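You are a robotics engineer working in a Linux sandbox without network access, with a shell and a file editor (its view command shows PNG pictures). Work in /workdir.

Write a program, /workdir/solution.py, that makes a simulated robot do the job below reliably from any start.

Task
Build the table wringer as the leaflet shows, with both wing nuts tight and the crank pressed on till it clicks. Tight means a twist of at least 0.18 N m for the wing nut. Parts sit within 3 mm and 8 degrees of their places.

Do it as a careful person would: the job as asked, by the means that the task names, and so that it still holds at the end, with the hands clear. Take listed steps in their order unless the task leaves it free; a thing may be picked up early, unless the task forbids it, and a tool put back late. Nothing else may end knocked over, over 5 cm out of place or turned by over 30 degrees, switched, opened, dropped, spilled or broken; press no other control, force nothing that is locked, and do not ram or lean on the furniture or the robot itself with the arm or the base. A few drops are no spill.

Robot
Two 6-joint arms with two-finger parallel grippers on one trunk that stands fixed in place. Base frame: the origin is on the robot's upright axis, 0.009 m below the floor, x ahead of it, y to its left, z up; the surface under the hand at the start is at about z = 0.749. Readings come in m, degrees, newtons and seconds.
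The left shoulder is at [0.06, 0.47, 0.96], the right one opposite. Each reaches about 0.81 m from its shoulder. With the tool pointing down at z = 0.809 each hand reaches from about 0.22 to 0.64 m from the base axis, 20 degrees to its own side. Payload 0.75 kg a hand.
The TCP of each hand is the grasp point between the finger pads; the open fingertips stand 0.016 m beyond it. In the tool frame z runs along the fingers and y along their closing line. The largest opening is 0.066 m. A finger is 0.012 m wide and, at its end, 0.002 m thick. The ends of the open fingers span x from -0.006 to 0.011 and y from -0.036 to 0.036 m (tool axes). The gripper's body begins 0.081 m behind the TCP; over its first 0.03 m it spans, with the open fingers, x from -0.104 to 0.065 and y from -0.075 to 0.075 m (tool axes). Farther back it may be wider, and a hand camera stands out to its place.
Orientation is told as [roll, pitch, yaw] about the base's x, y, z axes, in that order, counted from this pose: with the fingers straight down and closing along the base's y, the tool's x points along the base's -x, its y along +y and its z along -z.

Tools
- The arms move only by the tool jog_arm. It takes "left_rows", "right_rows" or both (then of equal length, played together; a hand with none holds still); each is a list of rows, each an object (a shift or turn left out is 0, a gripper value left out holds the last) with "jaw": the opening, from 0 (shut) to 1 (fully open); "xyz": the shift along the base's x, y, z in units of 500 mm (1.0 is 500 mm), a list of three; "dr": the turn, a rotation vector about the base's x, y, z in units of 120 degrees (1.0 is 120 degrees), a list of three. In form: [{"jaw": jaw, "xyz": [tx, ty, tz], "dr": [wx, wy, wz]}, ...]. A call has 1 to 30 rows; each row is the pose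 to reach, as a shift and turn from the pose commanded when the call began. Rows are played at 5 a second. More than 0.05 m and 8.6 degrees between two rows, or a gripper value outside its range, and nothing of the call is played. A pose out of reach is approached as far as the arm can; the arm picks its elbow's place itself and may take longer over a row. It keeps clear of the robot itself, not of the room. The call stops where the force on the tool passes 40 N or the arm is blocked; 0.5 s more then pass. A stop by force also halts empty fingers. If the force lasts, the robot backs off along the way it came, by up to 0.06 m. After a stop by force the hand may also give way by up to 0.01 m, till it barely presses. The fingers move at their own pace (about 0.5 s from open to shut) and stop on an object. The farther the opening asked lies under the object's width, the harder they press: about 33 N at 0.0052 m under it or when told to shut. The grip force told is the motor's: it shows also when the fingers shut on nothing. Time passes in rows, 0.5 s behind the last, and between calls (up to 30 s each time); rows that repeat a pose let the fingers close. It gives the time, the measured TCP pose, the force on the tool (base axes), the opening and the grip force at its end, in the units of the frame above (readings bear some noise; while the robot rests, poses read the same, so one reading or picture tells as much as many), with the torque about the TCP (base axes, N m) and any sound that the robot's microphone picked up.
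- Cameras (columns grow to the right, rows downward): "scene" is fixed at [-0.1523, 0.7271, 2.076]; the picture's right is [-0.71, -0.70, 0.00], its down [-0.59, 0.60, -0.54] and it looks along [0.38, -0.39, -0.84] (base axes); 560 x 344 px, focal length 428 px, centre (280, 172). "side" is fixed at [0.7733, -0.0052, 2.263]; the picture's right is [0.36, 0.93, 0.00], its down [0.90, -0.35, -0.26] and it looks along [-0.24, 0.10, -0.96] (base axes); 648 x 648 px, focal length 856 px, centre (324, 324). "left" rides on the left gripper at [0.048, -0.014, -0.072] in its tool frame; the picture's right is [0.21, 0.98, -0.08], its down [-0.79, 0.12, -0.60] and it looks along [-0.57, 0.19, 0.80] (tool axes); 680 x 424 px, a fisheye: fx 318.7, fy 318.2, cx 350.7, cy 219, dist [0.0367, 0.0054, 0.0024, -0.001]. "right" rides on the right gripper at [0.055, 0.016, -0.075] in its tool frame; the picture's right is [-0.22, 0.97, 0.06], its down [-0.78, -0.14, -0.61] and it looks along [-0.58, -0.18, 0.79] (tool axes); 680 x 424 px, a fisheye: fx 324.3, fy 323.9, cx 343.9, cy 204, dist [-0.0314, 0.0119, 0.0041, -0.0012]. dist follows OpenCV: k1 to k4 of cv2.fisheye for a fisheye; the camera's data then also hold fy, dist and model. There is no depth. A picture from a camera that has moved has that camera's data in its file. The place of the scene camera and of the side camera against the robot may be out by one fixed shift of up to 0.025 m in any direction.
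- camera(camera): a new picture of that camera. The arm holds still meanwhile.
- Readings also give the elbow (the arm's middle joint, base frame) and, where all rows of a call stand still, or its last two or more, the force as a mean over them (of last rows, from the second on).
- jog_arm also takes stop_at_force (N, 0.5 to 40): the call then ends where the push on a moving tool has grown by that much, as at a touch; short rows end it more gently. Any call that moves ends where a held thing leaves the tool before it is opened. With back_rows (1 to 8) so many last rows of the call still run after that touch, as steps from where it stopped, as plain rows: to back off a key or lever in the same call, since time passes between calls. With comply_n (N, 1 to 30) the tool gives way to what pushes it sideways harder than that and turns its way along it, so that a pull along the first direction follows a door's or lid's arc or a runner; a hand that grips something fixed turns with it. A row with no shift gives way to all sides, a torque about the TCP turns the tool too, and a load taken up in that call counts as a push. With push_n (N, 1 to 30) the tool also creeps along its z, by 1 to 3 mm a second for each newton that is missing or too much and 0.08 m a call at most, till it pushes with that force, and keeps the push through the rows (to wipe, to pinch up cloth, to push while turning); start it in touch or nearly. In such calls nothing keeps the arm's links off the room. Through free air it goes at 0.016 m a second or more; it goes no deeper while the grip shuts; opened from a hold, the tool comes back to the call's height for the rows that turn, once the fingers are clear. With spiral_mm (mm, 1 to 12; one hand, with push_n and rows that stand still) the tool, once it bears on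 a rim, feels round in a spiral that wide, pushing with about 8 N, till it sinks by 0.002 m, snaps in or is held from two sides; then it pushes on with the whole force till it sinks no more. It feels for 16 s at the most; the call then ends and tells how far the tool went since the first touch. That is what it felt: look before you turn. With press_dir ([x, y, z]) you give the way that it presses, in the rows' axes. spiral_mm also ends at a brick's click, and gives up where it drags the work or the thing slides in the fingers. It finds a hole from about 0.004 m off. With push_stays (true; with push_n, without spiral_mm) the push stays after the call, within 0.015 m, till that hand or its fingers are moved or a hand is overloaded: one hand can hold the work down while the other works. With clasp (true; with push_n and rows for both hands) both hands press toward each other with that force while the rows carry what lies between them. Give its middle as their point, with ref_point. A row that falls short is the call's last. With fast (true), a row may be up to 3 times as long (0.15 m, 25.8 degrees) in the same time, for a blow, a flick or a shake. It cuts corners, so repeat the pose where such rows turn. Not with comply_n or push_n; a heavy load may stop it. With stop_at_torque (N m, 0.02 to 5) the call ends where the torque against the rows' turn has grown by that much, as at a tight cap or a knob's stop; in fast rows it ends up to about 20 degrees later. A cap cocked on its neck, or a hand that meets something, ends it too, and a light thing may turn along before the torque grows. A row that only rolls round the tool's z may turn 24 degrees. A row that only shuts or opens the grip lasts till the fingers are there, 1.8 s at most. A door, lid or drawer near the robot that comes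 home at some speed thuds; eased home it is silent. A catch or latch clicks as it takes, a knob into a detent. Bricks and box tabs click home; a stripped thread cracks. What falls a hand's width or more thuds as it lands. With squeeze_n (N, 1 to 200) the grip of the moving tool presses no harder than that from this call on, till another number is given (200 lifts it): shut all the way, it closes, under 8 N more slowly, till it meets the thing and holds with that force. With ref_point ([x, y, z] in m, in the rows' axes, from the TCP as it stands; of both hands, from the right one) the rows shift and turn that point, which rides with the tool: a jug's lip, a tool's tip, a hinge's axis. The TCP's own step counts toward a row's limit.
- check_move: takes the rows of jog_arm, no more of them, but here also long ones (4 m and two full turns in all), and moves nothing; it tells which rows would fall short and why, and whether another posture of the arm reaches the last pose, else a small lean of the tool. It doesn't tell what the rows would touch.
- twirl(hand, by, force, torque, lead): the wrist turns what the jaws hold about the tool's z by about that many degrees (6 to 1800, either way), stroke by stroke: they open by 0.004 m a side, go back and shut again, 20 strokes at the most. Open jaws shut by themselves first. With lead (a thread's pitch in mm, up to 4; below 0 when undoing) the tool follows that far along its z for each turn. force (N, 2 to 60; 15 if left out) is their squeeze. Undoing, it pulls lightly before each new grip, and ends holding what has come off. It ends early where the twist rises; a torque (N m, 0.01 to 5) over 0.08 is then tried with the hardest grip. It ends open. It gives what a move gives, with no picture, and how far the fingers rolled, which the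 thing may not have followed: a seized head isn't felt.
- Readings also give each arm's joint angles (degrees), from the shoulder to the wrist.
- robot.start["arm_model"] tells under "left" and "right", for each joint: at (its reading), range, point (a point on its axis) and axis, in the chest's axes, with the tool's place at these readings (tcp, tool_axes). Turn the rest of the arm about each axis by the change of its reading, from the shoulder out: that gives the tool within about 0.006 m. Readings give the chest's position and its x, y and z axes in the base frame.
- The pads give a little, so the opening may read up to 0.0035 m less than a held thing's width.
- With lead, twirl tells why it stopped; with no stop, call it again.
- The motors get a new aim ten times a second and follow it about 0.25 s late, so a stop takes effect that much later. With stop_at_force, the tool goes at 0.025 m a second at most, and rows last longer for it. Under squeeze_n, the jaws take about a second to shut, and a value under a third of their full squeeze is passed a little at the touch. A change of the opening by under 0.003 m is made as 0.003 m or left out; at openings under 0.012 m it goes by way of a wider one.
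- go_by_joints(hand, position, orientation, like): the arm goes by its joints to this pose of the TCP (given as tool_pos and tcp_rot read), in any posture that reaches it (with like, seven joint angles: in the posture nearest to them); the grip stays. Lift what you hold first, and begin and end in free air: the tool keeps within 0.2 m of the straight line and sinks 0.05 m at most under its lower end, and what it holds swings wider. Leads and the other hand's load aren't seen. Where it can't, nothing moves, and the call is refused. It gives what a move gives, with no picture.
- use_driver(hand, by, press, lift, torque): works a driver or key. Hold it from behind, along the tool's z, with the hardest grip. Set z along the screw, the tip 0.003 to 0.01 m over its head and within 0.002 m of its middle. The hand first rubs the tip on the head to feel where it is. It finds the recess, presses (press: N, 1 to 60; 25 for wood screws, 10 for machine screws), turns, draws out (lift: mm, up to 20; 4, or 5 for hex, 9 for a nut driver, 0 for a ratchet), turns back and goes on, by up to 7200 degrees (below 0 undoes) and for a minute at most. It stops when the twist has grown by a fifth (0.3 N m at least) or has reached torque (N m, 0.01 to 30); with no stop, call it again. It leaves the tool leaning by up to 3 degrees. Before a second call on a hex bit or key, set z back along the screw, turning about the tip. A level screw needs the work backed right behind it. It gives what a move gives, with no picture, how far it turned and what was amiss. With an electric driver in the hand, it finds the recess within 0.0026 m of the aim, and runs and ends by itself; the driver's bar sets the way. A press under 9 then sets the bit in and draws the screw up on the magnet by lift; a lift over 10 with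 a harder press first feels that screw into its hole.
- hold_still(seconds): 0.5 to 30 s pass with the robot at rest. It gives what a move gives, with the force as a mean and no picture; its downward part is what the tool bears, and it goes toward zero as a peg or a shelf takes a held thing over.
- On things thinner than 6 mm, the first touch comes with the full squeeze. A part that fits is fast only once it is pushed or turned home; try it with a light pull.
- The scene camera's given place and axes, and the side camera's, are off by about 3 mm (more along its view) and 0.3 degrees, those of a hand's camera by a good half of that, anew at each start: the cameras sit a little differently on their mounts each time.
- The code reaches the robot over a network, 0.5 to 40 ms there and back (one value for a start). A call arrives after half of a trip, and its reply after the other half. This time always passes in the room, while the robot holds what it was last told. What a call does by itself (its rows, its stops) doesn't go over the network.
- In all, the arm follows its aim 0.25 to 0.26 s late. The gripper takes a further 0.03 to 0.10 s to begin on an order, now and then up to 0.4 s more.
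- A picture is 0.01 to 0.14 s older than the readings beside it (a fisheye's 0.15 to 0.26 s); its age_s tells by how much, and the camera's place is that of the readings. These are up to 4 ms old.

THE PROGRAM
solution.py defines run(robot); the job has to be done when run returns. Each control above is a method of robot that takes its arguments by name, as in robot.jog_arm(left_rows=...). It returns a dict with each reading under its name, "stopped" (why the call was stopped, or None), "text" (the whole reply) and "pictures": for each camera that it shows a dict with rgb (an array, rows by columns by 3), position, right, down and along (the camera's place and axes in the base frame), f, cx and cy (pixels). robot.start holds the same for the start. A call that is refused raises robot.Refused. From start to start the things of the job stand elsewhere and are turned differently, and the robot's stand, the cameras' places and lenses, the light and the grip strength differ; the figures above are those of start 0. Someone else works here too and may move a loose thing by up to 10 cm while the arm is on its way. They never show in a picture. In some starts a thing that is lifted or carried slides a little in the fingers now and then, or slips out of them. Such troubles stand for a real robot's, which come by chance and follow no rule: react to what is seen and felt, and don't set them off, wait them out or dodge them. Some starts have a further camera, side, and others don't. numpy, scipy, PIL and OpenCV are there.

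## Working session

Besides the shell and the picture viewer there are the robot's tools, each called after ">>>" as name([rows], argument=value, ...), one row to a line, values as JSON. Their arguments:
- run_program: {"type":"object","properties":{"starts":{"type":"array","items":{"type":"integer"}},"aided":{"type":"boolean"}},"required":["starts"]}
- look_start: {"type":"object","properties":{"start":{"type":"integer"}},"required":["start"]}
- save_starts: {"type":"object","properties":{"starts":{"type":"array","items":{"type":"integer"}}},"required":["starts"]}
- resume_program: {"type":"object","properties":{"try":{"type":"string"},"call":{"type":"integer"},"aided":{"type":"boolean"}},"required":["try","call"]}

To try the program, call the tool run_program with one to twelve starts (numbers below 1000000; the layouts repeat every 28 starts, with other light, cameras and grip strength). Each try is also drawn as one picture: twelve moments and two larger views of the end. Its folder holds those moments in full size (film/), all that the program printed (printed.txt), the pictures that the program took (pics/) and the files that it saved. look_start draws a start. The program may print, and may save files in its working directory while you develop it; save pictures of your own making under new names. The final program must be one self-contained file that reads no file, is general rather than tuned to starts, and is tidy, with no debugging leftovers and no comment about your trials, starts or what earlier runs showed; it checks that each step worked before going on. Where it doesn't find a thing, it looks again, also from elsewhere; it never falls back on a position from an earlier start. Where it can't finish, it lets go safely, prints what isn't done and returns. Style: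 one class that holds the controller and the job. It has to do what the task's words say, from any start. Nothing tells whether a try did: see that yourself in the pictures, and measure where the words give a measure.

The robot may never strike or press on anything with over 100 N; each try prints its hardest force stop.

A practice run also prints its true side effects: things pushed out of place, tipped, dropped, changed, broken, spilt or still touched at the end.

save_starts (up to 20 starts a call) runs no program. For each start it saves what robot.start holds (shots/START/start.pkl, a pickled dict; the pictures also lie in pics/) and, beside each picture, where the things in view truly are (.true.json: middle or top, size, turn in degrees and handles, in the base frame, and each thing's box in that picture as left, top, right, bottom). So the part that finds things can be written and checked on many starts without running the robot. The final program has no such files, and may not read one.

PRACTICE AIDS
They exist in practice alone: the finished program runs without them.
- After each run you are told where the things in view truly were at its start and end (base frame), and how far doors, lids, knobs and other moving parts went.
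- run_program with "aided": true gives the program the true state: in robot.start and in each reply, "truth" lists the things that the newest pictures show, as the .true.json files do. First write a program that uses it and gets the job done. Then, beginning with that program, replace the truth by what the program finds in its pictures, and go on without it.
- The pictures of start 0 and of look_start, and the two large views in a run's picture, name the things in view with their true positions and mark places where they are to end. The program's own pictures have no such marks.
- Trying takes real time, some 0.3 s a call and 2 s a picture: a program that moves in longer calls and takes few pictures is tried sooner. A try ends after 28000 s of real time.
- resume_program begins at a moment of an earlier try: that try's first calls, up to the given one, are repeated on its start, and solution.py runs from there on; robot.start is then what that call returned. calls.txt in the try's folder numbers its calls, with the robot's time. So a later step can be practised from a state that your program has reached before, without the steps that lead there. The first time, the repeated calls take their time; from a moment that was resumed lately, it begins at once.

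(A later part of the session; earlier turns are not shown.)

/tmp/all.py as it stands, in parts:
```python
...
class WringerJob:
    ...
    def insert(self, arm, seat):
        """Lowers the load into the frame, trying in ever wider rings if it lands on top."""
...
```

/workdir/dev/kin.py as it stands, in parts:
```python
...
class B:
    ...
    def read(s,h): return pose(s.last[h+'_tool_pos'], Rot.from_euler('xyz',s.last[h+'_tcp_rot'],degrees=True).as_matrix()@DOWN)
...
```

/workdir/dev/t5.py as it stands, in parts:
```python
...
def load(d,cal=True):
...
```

>>> run_program(starts=[115,117,121,130,125,134,136], aided=true)

```text
start 115: the program ran to its end; ended at 1505 s after 931 calls; force stops 0; side effects: none; picture: runs/066_start115/film.png
truly, at the start (base frame, m): green wringer frame middle [0.597, 0.199, 0.856], turned -176.0 degrees; white drip pan middle [0.471, 0.496, 0.755], turned -5.0 degrees; wooden bearing block middle [0.538, -0.102, 0.756], turned 109.0 degrees; wooden bearing block middle [0.282, 0.401, 0.756], turned 38.0 degrees; brass pressure block middle [0.568, -0.025, 0.77], turned -171.0 degrees; brass pressure block middle [0.433, 0.052, 0.77], turned -112.0 degrees; red rubber buffer middle [0.332, -0.26, 0.756], turned 152.0 degrees; red rubber buffer middle [0.504, 0.019, 0.756], turned -168.0 degrees; cream drive roller middle [0.328, 0.163, 0.773], turned -178.0 degrees; grey top roller middle [0.26, 0.179, 0.773], turned -2.0 degrees; green top bar middle [0.489, 0.691, 0.753], turned 173.0 degrees; wing nut middle [0.209, 0.553, 0.753], turned 139.0 degrees; wing nut middle [0.4, -0.257, 0.753], turned 48.0 degrees; green wringer crank middle [0.377, -0.129, 0.759], turned -25.0 degrees; wooden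 roller rest middle [0.287, 0.175, 0.76], turned -88.0 degrees
truly, at the end (base frame, m): green wringer frame middle [0.442, 0.402, 0.856], turned 133.0 degrees; white drip pan middle [0.441, 0.402, 0.764], turned -47.0 degrees; wooden bearing block middle [0.344, 0.509, 0.82], turned 133.0 degrees; wooden bearing block middle [0.54, 0.295, 0.82], turned -47.0 degrees; brass pressure block middle [0.343, 0.509, 0.903], turned 133.0 degrees; brass pressure block middle [0.54, 0.295, 0.903], turned 133.0 degrees; red rubber buffer middle [0.539, 0.294, 0.927], turned -168.0 degrees; red rubber buffer middle [0.343, 0.508, 0.927], turned 117.0 degrees; cream drive roller middle [0.433, 0.41, 0.833], turned -137.0 degrees; grey top roller middle [0.443, 0.402, 0.876], turned 43.0 degrees; green top bar middle [0.441, 0.401, 0.947], turned 133.0 degrees; wing nut middle [0.327, 0.493, 0.965], turned 115.0 degrees; wing nut middle [0.524, 0.279, 0.965], turned 149.0 degrees; green wringer crank middle [0.292, 0.558, 0.804], turned -137.0 degrees

start 117: the program ran to its end; ended at 9877 s after 5804 calls; force stops 1, the hardest at 53 N; side effects: none; picture: runs/066_start117/film.png
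truly, at the start (base frame, m): green wringer frame middle [0.535, 0.222, 0.844], turned -68.0 degrees; white drip pan middle [0.33, 0.407, 0.756], turned -55.0 degrees; wooden bearing block middle [0.564, -0.049, 0.757], turned -104.0 degrees; wooden bearing block middle [0.29, -0.293, 0.757], turned 32.0 degrees; brass pressure block middle [0.389, -0.166, 0.769], turned 34.0 degrees; brass pressure block middle [0.4, 0.099, 0.769], turned -149.0 degrees; red rubber buffer middle [0.4, 0.013, 0.757], turned 76.0 degrees; red rubber buffer middle [0.504, -0.054, 0.757], turned 81.0 degrees; cream drive roller middle [0.342, 0.102, 0.772], turned -1.0 degrees; grey top roller middle [0.275, 0.115, 0.772], turned 179.0 degrees; green top bar middle [0.575, 0.475, 0.754], turned -157.0 degrees; wing nut middle [0.214, 0.372, 0.754], turned -25.0 degrees; wing nut middle [0.432, 0.166, 0.754], turned 162.0 degrees; green wringer crank middle [0.469, -0.209, 0.76], turned 6.0 degrees; wooden roller rest middle [0.309, 0.114, 0.761], turned -91.0 degrees
truly, at the end (base frame, m): green wringer frame middle [0.387, 0.51, 0.844], turned -62.0 degrees; white drip pan middle [0.389, 0.509, 0.763], turned -62.0 degrees; wooden bearing block middle [0.328, 0.62, 0.813], turned 118.0 degrees; wooden bearing block middle [0.446, 0.399, 0.813], turned -62.0 degrees; brass pressure block middle [0.446, 0.398, 0.884], turned 118.0 degrees; brass pressure block middle [0.327, 0.62, 0.884], turned -62.0 degrees; red rubber buffer middle [0.445, 0.398, 0.905], turned 145.0 degrees; red rubber buffer middle [0.327, 0.619, 0.905], turned 84.0 degrees; cream drive roller middle [0.392, 0.498, 0.824], turned -152.0 degrees; grey top roller middle [0.388, 0.509, 0.861], turned -152.0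 degrees; green top bar middle [0.388, 0.51, 0.922], turned -62.0 degrees; wing nut middle [0.345, 0.63, 0.938], turned -44.0 degrees; wing nut middle [0.464, 0.409, 0.938], turned -121.0 degrees; green wringer crank middle [0.476, 0.342, 0.798], turned 29.0 degrees

start 121: the program ran to its end; ended at 4573 s after 2153 calls; force stops 3, the hardest at 40 N; side effects: none; picture: runs/066_start121/film.png
truly, at the start (base frame, m): green wringer frame middle [0.53, -0.019, 0.858], turned -72.0 degrees; white drip pan middle [0.511, 0.29, 0.758], turned 62.0 degrees; wooden bearing block middle [0.292, -0.316, 0.759], turned 88.0 degrees; wooden bearing block middle [0.339, 0.52, 0.759], turned -94.0 degrees; brass pressure block middle [0.321, -0.403, 0.773], turned -134.0 degrees; brass pressure block middle [0.626, -0.267, 0.773], turned -107.0 degrees; red rubber buffer middle [0.231, 0.563, 0.758], turned -106.0 degrees; red rubber buffer middle [0.306, -0.167, 0.758], turned 141.0 degrees; cream drive roller middle [0.369, 0.101, 0.776], turned 4.0 degrees; grey top roller middle [0.292, 0.108, 0.776], turned -176.0 degrees; green top bar middle [0.459, 0.445, 0.756], turned 15.0 degrees; wing nut middle [0.306, -0.109, 0.756], turned -177.0 degrees; wing nut middle [0.34, -0.202, 0.756], turned -73.0 degrees; green wringer crank middle [0.487, -0.283, 0.762], turned 11.0 degrees; wooden roller rest middle [0.331, 0.111, 0.763], turned -86.0 degrees; masking tape middle [0.746, 0.511, 0.761], turned -128.0 degrees
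truly, at the end (base frame, m): green wringer frame middle [0.485, 0.45, 0.858], turned -85.0 degrees; white drip pan middle [0.486, 0.449, 0.766], turned 95.0 degrees; wooden bearing block middle [0.498, 0.306, 0.844], turned 94.0 degrees; wooden bearing block middle [0.497, 0.306, 0.823], turned -85.0 degrees; brass pressure block middle [0.321, -0.403, 0.773], turned -134.0 degrees; brass pressure block middle [0.626, -0.267, 0.773], turned -107.0 degrees; red rubber buffer middle [0.231, 0.563, 0.758], turned -106.0 degrees; red rubber buffer middle [0.306, -0.167, 0.758], turned 141.0 degrees; cream drive roller middle [0.368, 0.102, 0.776], turned 5.0 degrees; grey top roller middle [0.29, 0.108, 0.776], turned -175.0 degrees; green top bar middle [0.364, 0.586, 0.756], turned 92.0 degrees; wing nut middle [0.306, -0.109, 0.756], turned -177.0 degrees; wing nut middle [0.34, -0.202, 0.756], turned -73.0 degrees; green wringer crank middle [0.487, -0.283, 0.762], turned 11.0 degrees

start 130: the program ran to its end; ended at 1611 s after 950 calls; force stops 0; side effects: none; picture: runs/066_start130/film.png
truly, at the start (base frame, m): green wringer frame middle [0.494, 0.28, 0.851], turned -97.0 degrees; white drip pan middle [0.484, 0.575, 0.75], turned -168.0 degrees; wooden bearing block middle [0.274, 0.091, 0.751], turned 131.0 degrees; wooden bearing block middle [0.405, -0.104, 0.751], turned 22.0 degrees; brass pressure block middle [0.24, -0.049, 0.765], turned -94.0 degrees; brass pressure block middle [0.28, -0.129, 0.765], turned 94.0 degrees; red rubber buffer middle [0.471, 0.08, 0.751], turned -109.0 degrees; red rubber buffer middle [0.254, 0.687, 0.751], turned 79.0 degrees; cream drive roller middle [0.345, 0.321, 0.765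], turned -32.0 degrees; grey top roller middle [0.251, 0.331, 0.768], turned 175.0 degrees; green top bar middle [0.553, 0.719, 0.748], turned -11.0 degrees; wing nut middle [0.366, 0.272, 0.748], turned 167.0 degrees; wing nut middle [0.25, 0.041, 0.748], turned -97.0 degrees; green wringer crank middle [0.383, 0.041, 0.755], turned 9.0 degrees; wooden roller rest middle [0.291, 0.327, 0.756], turned -95.0 degrees
truly, at the end (base frame, m): green wringer frame middle [0.488, 0.295, 0.851], turned -101.0 degrees; white drip pan middle [0.489, 0.294, 0.759], turned -101.0 degrees; wooden bearing block middle [0.46, 0.152, 0.816], turned -101.0 degrees; wooden bearing block middle [0.515, 0.437, 0.816], turned 79.0 degrees; brass pressure block middle [0.461, 0.152, 0.898], turned 79.0 degrees; brass pressure block middle [0.516, 0.437, 0.898], turned 79.0 degrees; red rubber buffer middle [0.516, 0.437, 0.922], turned -158.0 degrees; red rubber buffer middle [0.461, 0.152, 0.922], turned -161.0 degrees; cream drive roller middle [0.485, 0.284, 0.828], turned -11.0 degrees; grey top roller middle [0.489, 0.296, 0.871], turned -11.0 degrees; green top bar middle [0.487, 0.295, 0.941], turned -101.0 degrees; wing nut middle [0.538, 0.433, 0.96], turned 86.0 degrees; wing nut middle [0.483, 0.149, 0.96], turned 51.0 degrees; green wringer crank middle [0.45, 0.083, 0.799], turned -11.0 degrees; wooden roller rest middle [0.289, 0.328, 0.756], turned -95.0 degrees; pink conditioner flask middle [0.384, -0.741, 0.812], turned -95.0 degrees

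start 125: the program ran to its end; ended at 1610 s after 968 calls; force stops 0; side effects: none; picture: runs/066_start125/film.png
truly, at the start (base frame, m): green wringer frame middle [0.679, 0.356, 0.855], turned 4.0 degrees; white drip pan middle [0.529, 0.62, 0.758], turned -15.0 degrees; wooden bearing block middle [0.569, 0.228, 0.759], turned 38.0 degrees; wooden bearing block middle [0.38, 0.071, 0.759], turned -30.0 degrees; brass pressure block middle [0.361, -0.003, 0.772], turned 83.0 degrees; brass pressure block middle [0.509, 0.108, 0.772], turned 151.0 degrees; red rubber buffer middle [0.527, -0.093, 0.758], turned 90.0 degrees; red rubber buffer middle [0.392, 0.778, 0.758], turned 157.0 degrees; cream drive roller middle [0.305, 0.369, 0.772], turned -4.0 degrees; grey top roller middle [0.383, 0.374, 0.775], turned -6.0 degrees; green top bar middle [0.583, 0.836, 0.756], turned -77.0 degrees; wing nut middle [0.364, 0.702, 0.756], turned 65.0 degrees; wing nut middle [0.485, -0.121, 0.756], turned 83.0 degrees; green wringer crank middle [0.521, 0.028, 0.762], turned 5.0 degrees; wooden roller rest middle [0.347, 0.39, 0.763], turned -96.0 degrees; wringer leaflet middle [0.726, -0.073, 0.879], turned -90.0 degrees
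truly, at the end (base frame, m): green wringer frame middle [0.466, 0.621, 0.855], turned -53.0 degrees; white drip pan middle [0.468, 0.62, 0.766], turned 127.0 degrees; wooden bearing block middle [0.55, 0.508, 0.821], turned 127.0 degrees; wooden bearing block middle [0.382, 0.732, 0.821], turned -53.0 degrees; brass pressure block middle [0.382, 0.732, 0.9], turned 127.0 degrees; brass pressure block middle [0.549, 0.507, 0.9], turned -53.0 degrees; red rubber buffer middle [0.381, 0.731, 0.924], turned -26.0 degrees; red rubber buffer middle [0.549, 0.507, 0.924], turned 80.0 degrees; cream drive roller middle [0.474, 0.61, 0.833], turned 37.0 degrees; grey top roller middle [0.468, 0.619, 0.874], turned 37.0 degrees; green top bar middle [0.467, 0.62, 0.943], turned -53.0 degrees; wing nut middle [0.567, 0.522, 0.961], turned 81.0 degrees; wing nut middle [0.4, 0.746, 0.961], turned 101.0 degrees; green wringer crank middle [0.595, 0.454, 0.805], turned 37.0 degrees; wooden roller rest middle [0.346, 0.39, 0.763], turned -96.0 degrees; pink conditioner flask middle [0.469, -0.707, 0.819], turned -94.0 degrees

start 134: the program ran to its end; ended at 1711 s after 1079 calls; force stops 0; side effects: none; picture: runs/066_start134/film.png
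truly, at the start (base frame, m): green wringer frame middle [0.499, 0.04, 0.84], turned -96.0 degrees; white drip pan middle [0.5, 0.391, 0.747], turned 2.0 degrees; wooden bearing block middle [0.39, -0.161, 0.748], turned 63.0 degrees; wooden bearing block middle [0.226, 0.32, 0.748], turned -70.0 degrees; brass pressure block middle [0.307, -0.247, 0.761], turned -163.0 degrees; brass pressure block middle [0.273, -0.125, 0.761], turned -27.0 degrees; red rubber buffer middle [0.466, -0.346, 0.748], turned 8.0 degrees; red rubber buffer middle [0.327, -0.082, 0.748], turned -91.0 degrees; cream drive roller middle [0.346, 0.103, 0.763], turned -17.0 degrees; grey top roller middle [0.262, 0.135, 0.763], turned 162.0 degrees; green top bar middle [0.372, 0.55, 0.745], turned -171.0 degrees; wing nut middle [0.267, 0.374, 0.745], turned 57.0 degrees; wing nut middle [0.336, -0.3, 0.745], turned 48.0 degrees; green wringer crank middle [0.531, -0.183, 0.751], turned 30.0 degrees; wooden roller rest middle [0.317, 0.124, 0.752], turned -107.0 degrees
truly, at the end (base frame, m): green wringer frame middle [0.499, 0.361, 0.84], turned -101.0 degrees; white drip pan middle [0.5, 0.36, 0.755], turned -101.0 degrees; wooden bearing block middle [0.525, 0.491, 0.807], turned -101.0 degrees; wooden bearing block middle [0.472, 0.23, 0.807], turned 79.0 degrees; brass pressure block middle [0.472, 0.23, 0.882], turned -101.0 degrees; brass pressure block middle [0.525, 0.491, 0.882], turned -101.0 degrees; red rubber buffer middle [0.473, 0.23, 0.904], turned -153.0 degrees; red rubber buffer middle [0.525, 0.491, 0.905], turned -41.0 degrees; cream drive roller middle [0.497, 0.348, 0.819], turned -11.0 degrees; grey top roller middle [0.498, 0.36, 0.858], turned -11.0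 degrees; green top bar middle [0.498, 0.361, 0.922], turned -101.0 degrees; wing nut middle [0.493, 0.227, 0.94], turned -136.0 degrees; wing nut middle [0.546, 0.488, 0.94], turned 125.0 degrees; green wringer crank middle [0.458, 0.164, 0.791], turned 168.0 degrees

start 136: the program ran to its end; ended at 1651 s after 1018 calls; force stops 0; side effects: none; picture: runs/066_start136/film.png
truly, at the start (base frame, m): green wringer frame middle [0.476, -0.09, 0.854], turned -113.0 degrees; white drip pan middle [0.563, 0.182, 0.753], turned -3.0 degrees; wooden bearing block middle [0.399, -0.408, 0.754], turned 43.0 degrees; wooden bearing block middle [0.296, -0.497, 0.754], turned 108.0 degrees; brass pressure block middle [0.312, -0.265, 0.768], turned 50.0 degrees; brass pressure block middle [0.541, -0.294, 0.768], turned -20.0 degrees; red rubber buffer middle [0.264, 0.325, 0.754], turned 34.0 degrees; red rubber buffer middle [0.338, 0.264, 0.754], turned -83.0 degrees; cream drive roller middle [0.326, -0.009, 0.771], turned -7.0 degrees; grey top roller middle [0.251, 0.014, 0.771], turned 173.0 degrees; green top bar middle [0.596, 0.483, 0.751], turned 24.0 degrees; wing nut middle [0.398, -0.327, 0.751], turned 119.0 degrees; wing nut middle [0.268, -0.339, 0.751], turned -53.0 degrees; green wringer crank middle [0.506, -0.37, 0.757], turned 1.0 degrees; wooden roller rest middle [0.29, 0.009, 0.758], turned -97.0 degrees; wringer leaflet middle [0.746, -0.296, 0.885], turned -87.0 degrees
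truly, at the end (base frame, m): green wringer frame middle [0.471, 0.35, 0.854], turned -98.0 degrees; white drip pan middle [0.473, 0.35, 0.761], turned 82.0 degrees; wooden bearing block middle [0.451, 0.206, 0.818], turned 82.0 degrees; wooden bearing block middle [0.491, 0.492, 0.818], turned 82.0 degrees; brass pressure block middle [0.452, 0.206, 0.9], turned 82.0 degrees; brass pressure block middle [0.492, 0.492, 0.9], turned 82.0 degrees; red rubber buffer middle [0.453, 0.207, 0.924], turned -130.0 degrees; red rubber buffer middle [0.492, 0.492, 0.924], turned -175.0 degrees; cream drive roller middle [0.469, 0.338, 0.831], turned 172.0 degrees; grey top roller middle [0.472, 0.352, 0.873], turned -8.0 degrees; green top bar middle [0.47, 0.351, 0.943], turned -98.0 degrees; wing nut middle [0.514, 0.49, 0.962], turned 164.0 degrees; wing nut middle [0.474, 0.204, 0.962], turned -80.0 degrees; green wringer crank middle [0.442, 0.137, 0.801], turned -8.0 degrees
```

```bash
cd /workdir/dev; ./sb 066 | cut -c1-1500; python fin.py 066 | sed -E 's/ (pan|bea|cre|gre|bra|buf|bar|win|cra) [01]\.[0-9]//g' | cut -c1-200
```

```text
== 066_start115
; 61 <plac>; 116 it has just moved [clear_away>advance>grasp]; 120 it has moved [clear_away>advance>grasp]; 124 it is not where it was [advance>grasp>see_lying]; 772 <cran1>; 865 snap; The wringer is built.; 931 <end>
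== 066_start117
; 602 <wing-1>; 635 thud; 638 it is not on its stud [persist>fit_part>tighten]; 653 STOP the held thing left the t; 653 thud; 653 it has slipped out of the fingers [travel>follow>follow]; 694 its thread does not catch [fit_part>advance>start_nut]; 797 <cran1>; 880 STOP the force on the tool pas; 880 snap; 2083 it takes too many attempts [fit_part>press_crank>persist](+2); The wringer is built.; 5804 <end>
== 066_start121
; 92 <plac>; 152 STOP the force on the tool pas(+1); 239 STOP the arm was blocked; the (+1); 329 <pan1>; 360 it does not sit right [persist>fit_part](+6); 585 <bear1>; 605 it does not sit right [persist>fit_part]; 614 there is no room to put it down [fit_part>advance>set_aside]; 616 STOP the force on the tool pas; 658 <bear-1>; 742 it is nowhere to be seen [persist>fit_part>search_again](+9); 1618 it has moved [fit_part>advance>grasp](+1); 1624 no hand can get at it [fit_part>next_leg>odd_pinch]; 1706 it is nowhere to be seen [persist>fit_part>search_again](+4); 2070 no hand can get at it [fit_part>next_leg>odd_pinch]; 2150 it is nowhere to be seen [persist>fit_part>search_again]; Stopped at bearing: it is nowhere to be seen; 2153 <end>
== 066_start125
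; 495 <buff-1>; 498 it has moved [fit_part>advance>grasp](+1); 666 <wing-1>; 669 it has moved [fit_part>advance>grasp](+1); 800 <cran1>; 802 it has moved [fit_part>advance>grasp]; 895 snap; The wringer is built.; 968 <end>
== 066_start130
; 57 <plac>; 65 the fingers missed it [persist>clear_away>advance]; 76 no hand can get at it [clear_away>next_leg>odd_pinch](+2); 594 <wing-1>; 616 it is out of reach [advance>grasp>line]; 757 <cran1>; 841 snap; The wringer is built.; 950 <end>
== 066_start134
; 175 <pan1>; 177 it has moved [fit_part>advance>grasp]; 209 it does not sit right [persist>fit_part]; 772 <cran1>; 839 it is not seen at its seat [fit_part>press_crank>seat_error]; 919 snap; The wringer is built.; 1079 <end>
== 066_start136
; 684 <wing-1>; 720 its thread does not catch [fit_part>advance>start_nut]; 851 <cran1>; 946 snap; The wringer is built.; 1018 <end>
066_start115 pan 2.0
066_start117 pan 2.2 cre 2.1 bra 2.0 bra 2.1 buf 2.3
066_start121 bea 4.5[-0.2 -4.5  0. ] bea 289.0[289.   -4.5   0. ] cre 360.5[ 319.5 -156.   -59.3] gre 406.7[ 317.5 -232.8 -102.1] bra 601.6[ 583.8   58.2 -133.2] bra 885.0[ 873.    58.2 -133.2] buf 41
066_start125 pan 2.6[2.  1.  1.4] gre 2.8[ 2.8  0.4 -0.2] bra 2.6[ 0.8 -2.  -1.4] buf 2.1 buf 2.3[ 1.2 -2.   0.2]
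066_start130 cra 2.2
066_start134 bra 2.0
066_start136 pan 2.2 gre 2.2 buf 2.1
```

```bash
cd /workdir/dev; awk '$1>870 && $1<1500' ../runs/066_start117/out.txt | grep -E "SEAT|prod [0-9-]|SETB|clamp shut" | awk '{k=$3 $4; if(k!=p && l)print l; p=k; l=$0}' | sed -E 's/ +/ /g; s/ tilt.*yaw.*//' | cut -c1-150 | head -24; awk '$1>900 && $1<1060' ../runs/066_start117/out.txt | grep -E "prod" | sed -E 's/ +/ /g; s/ T eng.*tilt 90//' | cut -c1-120 | awk 'NR%3==1' | head -30; awk '$1>1500' ../runs/066_start117/out.txt | grep -E "prod [0-9-]" | sed -E 's/ +/ /g; s/frame.*tilt 90//' | awk 'NR%6==0' | cut -c1-80
```

```text
 880 1359 clamp shut 60.8 frame [-2.6 -2.8 3.6 0.2 3.2 -0.6] T eng 19.8 yz [ -1.3 -24.4] tilt 90 cream -1.7 grey -1.7
 893 1382 SEAT cream [-2.3 -0.2 0.9 -0. 0.4 0.1] [-2.3 -0.4 0.6]
 903 1399 SEAT grey [-1.9 0. 1. 0. 0.2 -0.2] [-1.7 1. 0.6]
 926 1441 prod 2.6 frame [-1.1 -0.1 0.7 0.4 0.3 -1.1] T eng 18.4 yz [ -2. -24.4] tilt 90 cream 2.3 grey 1.8
 935 1459 SEAT cream [ 2.3 -0.4 0.9 -0. 0.4 0. ] [ 2.2 -0.6 0.6]
 945 1476 SEAT grey [ 2. 0.1 0.9 0. 0.2 -0.2] [1.8 1.3 0.6]
 968 1512 prod 2.7 frame [ 0.9 1.3 0.9 -0.2 -0.4 -0.2] T eng 19.3 yz [ -1.7 -24.4] tilt 90 cream -3.5 grey -4.0
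 977 1527 SEAT cream [-4.1 -0.6 0.9 0. 0.3 -0. ] [-3.7 -0.8 0.6]
 987 1544 SEAT grey [-3.9 0. 0.9 0. 0.2 -0.2] [-4. 1.1 0.6]
1013 1591 prod 4.5 frame [-0.2 -0.7 0.1 0.4 0.4 -0.3] T eng 18.4 yz [ -2.4 -24.4] tilt 90 cream 3.2 grey 2.7
1022 1609 SEAT cream [ 2.9 -0.7 0.9 0. 0.5 -0.2] [ 3. -1.1 0.6]
1032 1626 SEAT grey [ 2.6 0.3 1.2 0. 0.1 -0.1] [2.7 0.8 0.6]
1056 1664 prod 3.3 frame [ 0.3 -2. -0.4 0.1 -0.5 0. ] T eng 18.9 yz [ -3. -24.4] tilt 90 cream -3.5 grey -4.0
1065 1680 SEAT cream [-4.1 -0.9 0.8 0. 0.4 -0.2] [-3.7 -0.8 0.6]
1075 1697 SEAT grey [-4.1 0.1 1. 0. 0.2 -0.2] [-4. 1.1 0.6]
1105 1753 prod 4.6 frame [-0.6 0.6 0.8 0.1 0.1 -0.2] T eng 18.9 yz [ -3.3 -24.4] tilt 90 cream 3.2 grey 1.8
1114 1771 SEAT cream [ 2.5 -0.9 0.9 0. 0.4 -0.2] [ 3. -1.1 0.6]
1124 1788 SEAT grey [ 1.7 0.1 0.9 0. 0.2 -0.2] [1.8 1.3 0.6]
1146 1822 prod 2.7 frame [ 1.5 0.4 1.4 0.2 -0.6 0.1] T eng 18.9 yz [ -3. -24.4] tilt 90 cream -3.5 grey -4.0
1155 1838 SEAT cream [-3.7 -0.9 0.8 0. 0.4 -0.1] [-3.7 -0.8 0.6]
1165 1855 SEAT grey [-4.1 0.1 0.9 0. 0.1 -0.2] [-4. 1.1 0.6]
1187 1892 prod 4.4 frame [-0.3 0.9 1.8 -0.2 0.1 -0.8] T eng 19.8 yz [ -2.8 -24.4] tilt 90 cream 3.2 grey 4.1
1196 1910 SEAT cream [ 2.4 -0.9 0.8 0. 0.2 -0.1] [ 3. -1.1 0.6]
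1206 1927 SEAT grey [ 3.1 0. 0.9 0. 0.2 -0.2] [4.1 1.2 0.6]
 912 1414 prod F1.5 r-2/4 frame [-5.4 0. -0.2 0.1 0.2 -0.6] cream -2.2 grey -1.7
 915 1419 prod F5.0 r8/8 frame [-3.6 -1. -0.7 -0.2 -0.2 0. ] cream 0.1 grey -0.4
 918 1424 prod F9.2 r8/8 frame [-3.3 -1.1 0. -0.3 -0.3 -0. ] cream 0.1 grey 0.5
 921 1430 prod F11.5 r11/11 frame [-2.2 -0.6 -0.2 -0.3 -0.2 -0.3] cream 1.4 grey 0.5
 924 1437 prod F10.5 r9/10 frame [-0.7 -0.6 0.2 0.1 -0.1 -0.5] cream 2.3 grey 1.8
 954 1488 prod F1.5 r-4/6 frame [ 6.2 0.2 2. 0. -0.5 0.1] cream 2.3 grey 1.8
 957 1493 prod F5.3 r9/10 frame [ 4.9 -0.1 0.2 -0.1 -0.1 -0. ] cream 0.1 grey 0.5
 960 1498 prod F6.1 r11/13 frame [ 3.5 -0.1 -0.2 0. -0.2 -0.1] cream -0.8 grey -0.9
 963 1503 prod F6.7 r11/12 frame [ 2.1 -0.2 -0. -0.1 -0.2 -0.2] cream -2.2 grey -1.7
 966 1508 prod F6.2 r9/10 frame [ 1. -0. -0.4 -0.1 -0.1 -0.1] cream -3.5 grey -3.1
 996 1559 prod F1.5 r-0/4 frame [-6.9 0.7 -0.4 0.1 0.1 -0.3] cream -3.5 grey -3.1
 999 1564 prod F5.3 r8/9 frame [-5.7 -0.4 0.7 -0.1 -0. 0. ] cream -2.2 grey -1.7
1002 1569 prod F9.5 r10/10 frame [-4.9 -0.3 0.4 -0.2 -0.3 -0. ] cream -1.3 grey -1.7
1005 1575 prod F10.2 r11/11 frame [-3.9 -0.6 -0.3 0.1 0.1 -0.1] cream 0.1 grey -0.9
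1008 1581 prod F11.2 r12/12 frame [-2.4 -0.6 -0.9 -0. -0.2 -0.1] cream 0.9 grey 0.5
1011 1588 prod F9.9 r13/14 frame [-0.8 0.3 1.3 0.4 0.1 -0.2] cream 2.3 grey 1.8
1041 1639 prod F1.5 r-5/6 frame [ 7. 0.4 1.7 0.2 -0.2 0.5] cream 3.2 grey 1.8
1044 1643 prod F5.1 r11/12 frame [ 5.2 -0.8 0.1 0.2 0.2 -0. ] cream 0.9 grey 0.5
1047 1648 prod F7.3 r11/12 frame [ 3.9 -0.3 0.1 0.2 -0.1 -0.1] cream 0.1 grey -0.4
1050 1654 prod F6.6 r12/13 frame [ 2.3 0.2 -0.3 0.3 -0.3 -0.1] cream -1.3 grey -1.7
1053 1659 prod F6.6 r10/11 frame [ 1.3 -0.2 -0.2 0.3 -0.3 0. ] cream -2.6 grey -2.6
1056 1664 prod 3.3 frame [ 0.3 -2. -0.4 0.1 -0.5 0. ] cream -3.5 grey -4.0
1698 2756 prod 3.3  cream -1.3 grey -1.7
1926 3143 prod 2.7  cream -2.2 grey -2.6
2175 3570 prod 3.0  cream -4.4 grey -4.0
2435 4024 prod 3.6  cream -2.6 grey -2.6
2684 4456 prod 2.6  cream -3.5 grey -3.1
2929 4878 prod 2.8  cream -2.2 grey -1.7
3175 5305 prod 3.3  cream -2.6 grey -2.6
3419 5726 prod 3.2  cream -2.6 grey -2.6
3675 6173 prod 4.1  cream -4.4 grey -4.0
3920 6597 prod 3.6  cream -3.0 grey -2.6
4164 7017 prod 2.9  cream -4.9 grey -5.3
4409 7440 prod 3.2  cream -4.9 grey -4.5
4662 7881 prod 2.7  cream -4.9 grey -5.3
4903 8298 prod 2.4  cream -4.0 grey -4.5
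5161 8748 prod 2.5  cream -4.0 grey -4.5
5439 9243 prod 2.5  cream -4.0 grey -5.3
5673 9647 prod 3.9  cream -2.6 grey -3.1
```

```bash
cd /workdir/dev; awk '$1>329 && $1<670' ../runs/066_start121/out.txt | grep -E "SEAT|SETB|LEG|checkp|STOP" | awk '{k=$3 $4; if((k!=p||$1>585) && l)print l; p=k; l=$0}END{print l}' | sed -E 's/ +/ /g' | cut -c1-150 | head -50;  ./lo 066_start121 586 603 | cut -c1-130
```

```text
 360 568 SEAT pan [-4.2 1.5 3.3 0.2 1.5 0. ] [-3.9 1.5 4. ] tilt 2 yaw -84.0 z [0.757, 0.782]
 360 568 SETBACK it does not sit right [persist>fit_part]
 362 572 LEG pan left cost 0.0 at [483.3 457.7 769.4] tilt 2 seat
 392 619 SEAT pan [-8.2 1.7 3.2 1. 1.4 -0.1] [-7.8 1.9 5. ] tilt 2 yaw -84.0 z [0.757, 0.782]
 392 619 SETBACK it does not sit right [persist>fit_part]
 394 622 LEG pan left cost 0.0 at [483. 461.8 769.3] tilt 2 seat
 425 667 SEAT pan [-7.2 1.3 3.3 0.3 2.3 -0. ] [-6.8 1.8 4. ] tilt 2 yaw -84.0 z [0.757, 0.782]
 425 667 SETBACK it does not sit right [persist>fit_part]
 427 671 LEG pan left cost 0.2 at [482.9 460.6 769.4] tilt 13 seat
 458 725 SEAT pan [ 0.4 4.1 3.7 4. -0.2 -0.1] [0.5 4. 4. ] tilt 4 yaw 96.0 z [0.757, 0.782]
 458 725 SETBACK it does not sit right [persist>fit_part]
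 460 729 LEG pan left cost 0.2 at [485.8 453.7 769.8] tilt 15 seat
 490 776 SEAT pan [-4. -0.6 2.9 -0.3 1.8 -0.3] [-4.2 -1.5 4. ] tilt 2 yaw 96.0 z [0.757, 0.782]
 490 776 SETBACK it does not sit right [persist>fit_part]
 492 780 LEG pan left cost 0.7 at [481.4 457.3 769. ] tilt 2 seat
 523 826 SEAT pan [-8.9 1.5 3.5 0.3 1.8 -0. ] [-7.9 0.9 5. ] tilt 2 yaw 96.0 z [0.757, 0.782]
 523 826 SETBACK it does not sit right [persist>fit_part]
 525 830 LEG pan left cost 0.7 at [482.8 462.4 769.6] tilt 2 seat
 555 875 SEAT pan [-6.4 2. 3.2 0.8 1.4 -0.3] [-5.8 1.7 4. ] tilt 2 yaw 96.0 z [0.757, 0.782]
 555 875 SETBACK it does not sit right [persist>fit_part]
 557 879 LEG pan left cost 0.8 at [483.5 460. 769.2] tilt 14 seat
 585 917 SEAT pan [1.8 1. 0.2 0.6 0.2 0.4] [1.1 0.9 1. ] tilt 0 yaw 96.0 z [0.757, 0.776]
 585 917 == checkpoint bear1 cpu 133
 585 917 LEG beari left cost 1.5 at [507. 706.5 761.1] tilt 15 seat
 603 946 SEAT beari [ 2.8 0.3 0.7 -0.1 -0.7 -1.7] [ 2.5 -1.5 1. ] tilt 0 yaw -86.0 z [0.812, 0.834]
 605 950 SEAT beari [ 2.9 0.2 1.2 0.4 -1.3 -2. ] [ 2.5 -1.5 1. ] tilt 0 yaw -86.0 z [0.812, 0.834]
 605 950 SETBACK it does not sit right [persist>fit_part]
 607 953 LEG beari left cost 4.9 at [499. 309.7 824.2] tilt 55 odd
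 614 965 SETBACK there is no room to put it down [fit_part>advance>set_aside]
 616 968 STOP jog_arm stopped in row 5 (left hand): the force on the tool passed its limit at 40 N (the readings are from after the stop); the command
 622 975 LEG beari right cost 8.0 at [ 297. -312.1 759.8] tilt 30 [457.2 42.9 749. ]
 638 998 LEG beari left cost 1.0 at [457.2 42.9 759.8] tilt 15 seat
 658 1028 SEAT beari [ 2. 0. 0.9 0.3 -0.6 1.1] [ 2.2 -4.5 1. ] tilt 0 yaw -85.0 z [0.812, 0.834]
 658 1028 == checkpoint bear-1 cpu 146
 0 0 == checkpoint find cpu 0
 587 923 lying beari s40 w36 n181 [-0.7 1.1 -1.9 -0.1 -0.1 1.5] 
 589 925 lying beari s40 w38 n211 [-0.2 0.1 0.8 0 -0.1 -0.3] 
 590 927 grasp beari [-0.1 -1.1 0 -0.1 0.1 0 ] 
 593 929 load beari s41 w38 n173 [0.3 0.1 -1 0.1 0.8 0.3] dw -0.7
 595 935 load beari s43 w42 n172 [-0.2 0 0.5 0 -1.3 -0.4] dw -0.7
 595 935 frame frame s60 w59 n556 [1.3 1.4 -0.1 0.1 0.1 0.1] 
 595 935 lineup beari [2.6 -3 15.7 1.2 -0.8 0.4] 
 597 937 load beari s46 w45 n174 [-0.1 0 0.5 -0.2 0.3 0.1] dw -0.7
 597 937 frame frame s60 w60 n514 [1.4 1.3 -0.1 0.1 0.1 0.1] 
 597 937 lineup beari [-0.4 0.2 -0.2 -0.3 0.4 -0.3] 
 598 940 lower 117 beari [1.5 0.1 2.2 0 -0.3 -0.1] 
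 599 942 lower 64 beari [1.6 0.5 1 0 0 -0.3] 
 603 946 frame frame s56 w56 n467 [1.7 1.2 -0.4 0.1 0 0.2] 
 603 946 seated beari s38 w28 n53 [0.7 -2.5 0.7 -0.2 0.1 -1.1] 
 603 946 SEAT beari [2.8 0.3 0.7 -0.1 -0.7 -1.7] [2.5 -1.5 1 ] tilt 0 yaw -86.0 z [0.812, 0.834]
Stopped at bearing: it is nowhere to be seen Not done: bearing, cream roller, grey roller, brass block, brass block, buffer, buffe
```

```bash
cd /workdir/dev; cat > q24.py <<'E'
from lib import *
import collections
D=collections.defaultdict(list)
for f in sorted(glob.glob('/workdir/runs/06[1-9]_*/ck_pan1*')):
    c=pickle.load(open(f,'rb')); s=int(f.split('start')[1].split('/')[0]); p=pickle.load(open(glob.glob(os.path.dirname(f)+'/ck_plac*')[0],'rb'))
    T=[o for _,x in pickle.load(open(os.path.dirname(f)+'/views.pkl','rb'))[1][:3] for o in x if 'frame' in o['name']][0]
    D[s%28].append('%d: %.3f>%.3f true %.3f'%(s,p['scale'],c['scale'],max(T['size'])/310))
for k in sorted(D): print(k,D[k])
E
python q24.py; awk '$1>329 && $1<425' ../runs/066_start121/out.txt | grep -E "panpath|lineup" | sed -E 's/ +/ /g' | cut -c1-80 | head -22
```

```text
0 ['0: 0.991>0.992 true 0.001']
1 ['1: 1.022>1.021 true 0.001']
2 ['2: 0.938>0.939 true 0.001']
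3 ['3: 1.075>1.076 true 0.001', '115: 1.065>1.070 true 0.001']
4 ['4: 1.026>1.029 true 0.001']
5 ['5: 0.925>0.923 true 0.001', '117: 0.927>0.925 true 0.001']
6 ['6: 1.037>1.035 true 0.001']
7 ['7: 0.934>0.934 true 0.001']
8 ['8: 0.933>0.933 true 0.001']
9 ['9: 1.055>1.054 true 0.001', '121: 1.055>1.054 true 0.001']
10 ['10: 1.000>1.001 true 0.001']
11 ['11: 1.029>1.029 true 0.001']
12 ['12: 0.989>0.989 true 0.001']
13 ['13: 1.037>1.036 true 0.001', '125: 1.025>1.026 true 0.001']
14 ['14: 1.079>1.080 true 0.001']
15 ['15: 0.924>0.925 true 0.001']
16 ['16: 1.048>1.048 true 0.001']
17 ['17: 0.942>0.941 true 0.001']
18 ['18: 1.063>1.064 true 0.001', '130: 1.066>1.068 true 0.001']
19 ['19: 0.974>0.974 true 0.001']
20 ['20: 0.935>0.934 true 0.001']
21 ['21: 0.976>0.978 true 0.001']
22 ['134: 0.980>0.979 true 0.001']
23 ['23: 1.034>1.038 true 0.001']
24 ['24: 1.064>1.065 true 0.001', '24: 1.064>1.064 true 0.001', '136: 1.063>1.064 true 0.001']
25 ['25: 0.944>0.942 true 0.001']
26 ['26: 1.051>1.050 true 0.001']
27 ['27: 0.983>0.984 true 0.001']
 339 534 lineup pan [ 1.8 -3.3 10.9 0.1 0.3 0.1] 
 342 536 lineup pan [-1.7 0.6 -0.8 0.6 0.4 0.1] 
 343 539 panpath pan [-7.3 -5.9 14.1 -4. 1.5 0.3] 
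 344 540 panpath pan [-8.5 -5.2 7.8 -4.1 1.7 -0.1] 
 345 542 panpath pan [-7.9 0.5 8.3 -4.7 1.8 -0.3] 
 346 543 panpath pan [-7.2 0.5 8.6 -5.1 2. 0.2] 
 347 545 panpath pan [-7. 1. 4.9 -0.5 0.6 0.1] 
 348 546 panpath pan [-6.6 0.9 5. -0.3 0.5 0.7] 
 349 548 panpath pan [-7.5 0.8 4.7 -0.2 0.5 -0.6] 
 350 549 panpath pan [-7.2 0.8 4.8 -0.2 0.3 -0.2] 
 372 585 lineup pan [ 2. 0.7 17.1 0.4 -0. 0.3] 
 374 587 lineup pan [-0.7 -0.8 0.4 0.4 -0.1 -0. ] 
 375 589 panpath pan [-9.5 -4.2 14.3 -3.6 1.7 -0.2] 
 376 590 panpath pan [-10.5 -4.2 8.5 -3.7 1.9 -0.2] 
 377 592 panpath pan [-9.9 0.8 8.7 -4.2 1.8 -0.3] 
 378 594 panpath pan [-9.3 0.8 8.9 -4.3 1.9 0.1] 
 379 596 panpath pan [-8.7 0.9 5.3 -0.2 0.5 0. ] 
 380 597 panpath pan [-8.4 1. 5. 0.2 0.6 0.6] 
 381 598 panpath pan [-9.2 0.9 5.1 -0.1 0.5 -0.6] 
 382 600 panpath pan [-8.9 0.9 4.9 0.2 0.5 -0.2] 
 405 634 lineup pan [-1.6 1.7 14.6 0.8 0.4 0.2] 
 407 635 lineup pan [-0. 1.3 0.4 1.3 0.4 -0.1] 
```

```bash
cd /workdir/dev; sed -i "s/max(T\['size'\])\/310/max(T['size'])\/.310/; s/'%d: %.3f>%.3f true %.3f'%(s,p\['scale'\],c\['scale'\],\(.*\)))$/'%d:%.1f'%(s,100*(c['scale']-\1)))/; s/^for k in sorted(D).*/print(*[a for k in sorted(D) for a in D[k]])/" q24.py; python q24.py; grep -E "^(34[3-9]|37[5-9]) " ../runs/066_start121/moves.txt | sed -E 's/ +/ /g' | cut -c1-230 | head -7; python - <<'E'
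import pickle,sys
sys.path.insert(0,'.')
from lib import *
V,seen=pickle.load(open('/workdir/runs/066_start121/views.pkl','rb'))
for n,x in seen:
    if n in(603,605,658): print(n,[(o['name'][:9],o['centre'],o['yaw'],o['size']) for o in x if 'bear' in o['name'] or 'frame' in o['name']])
E
```

```text
0:-0.5 1:-0.5 2:-0.3 3:-0.2 115:-0.7 4:-0.4 5:-1.0 117:-0.7 6:-0.4 7:-0.2 8:-0.6 9:-1.7 121:-1.7 10:-0.5 11:-0.6 12:-0.8 13:-0.2 125:-1.3 14:-0.1 15:-0.4 16:-0.4 17:-0.4 18:-1.0 130:-0.6 19:-1.0 20:-0.5 21:-0.3 134:-0.8 23:-0.1 24:-0.6 24:-0.7 136:-0.7 25:-0.9 26:-1.1 27:-0.3
343 push slip_pan_in 6 dq [ 0.5 2.6 -3.4 -0.4 5.1 2.3] eq [-0.1 -0.1 0.4 -0.2 -0.2 -0.4] err [-1.2 -1.4 -0.9 -0.2 -0.1 0.3] sag [-0. 0.9 0.5 0.1 -0.2 -0.2] q [ -4.3 39.8 85. 13.8 62. -111.7] lag [-2.1 1.3 13.4 0.6 -5.7 -7. ] left 
344 push slip_pan_in 4 dq [ 0.1 1.3 -0.2 0.4 -1.1 -0.1] eq [-0. -0.5 0.1 -0.1 0.5 0.2] err [-0.5 -0.4 3.8 -0. 0.1 -0.1] sag [-0. 0.9 0.5 0.1 -0.2 -0.2] q [ -4.3 40.7 84.8 14.1 61.5 -111.6] lag [-1.3 -2.3 1.3 -2.6 5. 1.1] left Fals
345 push slip_pan_in 5 dq [ 0.2 1.5 -2.3 0. 0.4 0.3] eq [-0.2 -0.2 -0.2 -0.2 1.2 0.5] err [-2.4 -1.8 3.2 -0. 0.9 -0.2] sag [-0. 0.9 0.5 0.1 -0.2 -0.2] q [ -4.3 42. 82.3 13.9 63.1 -110.8] lag [-3.3 -0.1 8.2 0.5 9. 1.6] left False
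346 push slip_pan_in 5 dq [-2.1 0.6 -0.6 -0.4 -0.6 -1.6] eq [ 2. -0.3 0.1 0.3 1.4 1.2] err [-5.9 17.7 3.4 0.3 1.4 1. ] sag [-0. 0.9 0.5 0.1 -0.2 -0.2] q [ -4.3 42.3 81.7 13.8 63.9 -111.2] lag [21.2 -0.6 10.3 6.1 10.1 10.7] left Fa
347 push slip_pan_in 7 dq [-1.4 -2.3 5.4 0.1 -8.4 -2.8] eq [ 1.6 -0.7 0. 0.7 1.3 0.8] err [-3.7 15.2 6.4 0.7 0.8 0.7] sag [-0. 0.9 0.5 0.1 -0.2 -0.2] q [ -4.2 39.3 87.2 14.6 56.9 -113.2] lag [14.2 8.6 1.3 5.3 13.1 6.6] left False
348 push slip_pan_in 4 dq [-0.3 0.6 -0.2 -0.6 -0.7 -2.1] eq [ 0.4 -0.7 0.3 0.5 0.6 1.6] err [-1.7 4.8 5.4 0.4 0.6 -1.3] sag [-0. 0.9 0.5 0.1 -0.2 -0.2] q [ -4.1 39.2 87.3 14.5 56.8 -113.6] lag [ 2.4 6.2 12.5 4.5 3.1 15. ] left Fal
349 push slip_pan_in 5 dq [-0.8 0.4 0.3 -0.1 -1.8 1.5] eq [ 0.8 -0.6 0.1 0.3 1.2 -0.5] err [-3.3 7.8 5.2 0.5 0.4 1.4] sag [-0. 0.9 0.5 0.1 -0.2 -0.2] q [ -4.2 39.1 87.7 14.7 56.2 -112.7] lag [ 9. 9.1 2. 1.6 11.7 -8.9] left False
603 [('green wri', [0.488, 0.45, 0.858], -84.0, [0.332, 0.146, 0.221]), ('wooden be', [0.292, -0.316, 0.759], 88.0, [0.034, 0.036, 0.021]), ('wooden be', [0.503, 0.306, 0.823], -86.0, [0.034, 0.036, 0.021])]
605 [('green wri', [0.488, 0.45, 0.858], -84.0, [0.332, 0.146, 0.221]), ('wooden be', [0.292, -0.316, 0.759], 88.0, [0.034, 0.036, 0.021]), ('wooden be', [0.503, 0.306, 0.823], -86.0, [0.034, 0.036, 0.021])]
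658 [('green wri', [0.485, 0.45, 0.858], -85.0, [0.332, 0.146, 0.221]), ('wooden be', [0.498, 0.306, 0.844], 94.0, [0.034, 0.036, 0.021]), ('wooden be', [0.497, 0.306, 0.823], -85.0, [0.034, 0.036, 0.021])]
```

```bash
cd /workdir/dev; cat > q25.py <<'E'
import glob,re,numpy as np
for f in sorted(glob.glob('/workdir/runs/06[3-9]_*/out.txt')):
    L=open(f).read().split('\n'); P=[]; v=lambda s,i=0:np.array(re.findall(r'\[([^\],]*?)\]',s)[i].split(),float)
    for l in L:
        if 'panpath' in l: P.append(v(l))
        if 'SEAT pan' in l and P:
            if len(P)>=7 and 'unseen' not in l: print(f.split('/')[3][9:],'z',P[1][2],P[3][2],P[-1][2],'x',P[3][0],P[4][0],'true',v(l,1),'BAD'*int(v(l,1)[2]>2.5),end=' | ')
            P=[]
E
python q25.py | sed -E 's/ +/ /g' | fold -w 250
```

```text
16 z 7.1 4.1 0.6 x -1.4 -0.5 true [1.2 1.9 1.2] | 17 z 9.6 9.5 3.4 x 0.1 0.2 true [1. 0. 0.9] | 19 z 5.2 4.5 0.5 x 1.2 1.1 true [1.2 0.7 1.4] | 20 z 6.7 5.9 1.6 x 1.0 0.8 true [1.4 1.8 1. ] | 21 z 6.2 4.5 0.5 x 0.7 0.7 true [0. 0. 0.3] | 23 z 7.3 5.8
 1.8 x 2.1 2.2 true [-1. -2. 1.5] | 24 z 5.9 5.9 0.1 x -0.9 -1.1 true [1.8 1.3 1. ] | 18 z 8.9 6.1 2.2 x -1.0 -0.0 true [1.6 2.4 3.9] BAD | 18 z 6.9 6.2 0.1 x -0.1 0.0 true [ 1.2 -0.8 0.9] | 24 z 8.9 5.9 2.1 x 1.9 2.6 true [-0.1 1. 1. ] | 25 z 6.5 4.
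9 0.8 x -2.4 -2.1 true [1.6 1.6 0.9] | 26 z 7.7 6.3 1.6 x -1.9 -2.1 true [ 1. -0.1 2.1] | 3 z 9.8 9.2 5.6 x -0.5 -0.5 true [-4.4 -0.9 4.8] BAD | 3 z 5.3 4.7 -0.8 x -1.4 -1.2 true [ 1.4 -0.2 1.8] | 5 z 6.9 7.3 2.9 x -1.2 -1.2 true [0.3 1. 0.1] | 9 z 7
.1 5.2 0.1 x -0.4 -0.2 true [1.6 1.6 1. ] | 115 z 7.1 5.4 2.1 x -1.1 -1.1 true [0.7 0.7 1.9] | 117 z 5.8 4.3 0.4 x 0.2 0.1 true [1.8 1.3 0.1] | 121 z 7.8 8.6 4.8 x -7.2 -7.0 true [-3.9 1.5 4. ] BAD | 121 z 8.5 8.9 4.9 x -9.3 -8.7 true [-7.8 1.9 5. ] 
BAD | 121 z 9.4 10.1 6.2 x -8.4 -7.4 true [-6.8 1.8 4. ] BAD | 121 z 9.2 6.0 2.8 x -0.4 -0.1 true [0.5 4. 4. ] BAD | 121 z 12.5 12.1 8.0 x -7.4 -7.4 true [-4.2 -1.5 4. ] BAD | 121 z 9.4 9.6 6.4 x -7.8 -7.6 true [-7.9 0.9 5. ] BAD | 121 z 7.2 7.9 3.4 
x -7.5 -7.1 true [-5.8 1.7 4. ] BAD | 121 z 5.3 3.7 -1.3 x 0.0 0.0 true [1.1 0.9 1. ] | 125 z 7.2 7.3 3.0 x -2.9 -3.2 true [2. 0.9 1.5] | 130 z 7.6 5.2 1.0 x -0.5 0.0 true [0.8 1.2 0.9] | 134 z 6.8 7.7 3.4 x -9.6 -8.5 true [-4.3 1.2 4.2] BAD | 134 z 
4.7 4.8 -0.2 x -1.1 -1.0 true [0.8 1.2 1.2] | 136 z 8.7 6.1 1.9 x 2.9 3.9 true [-0.1 1. 1. ] | 
```

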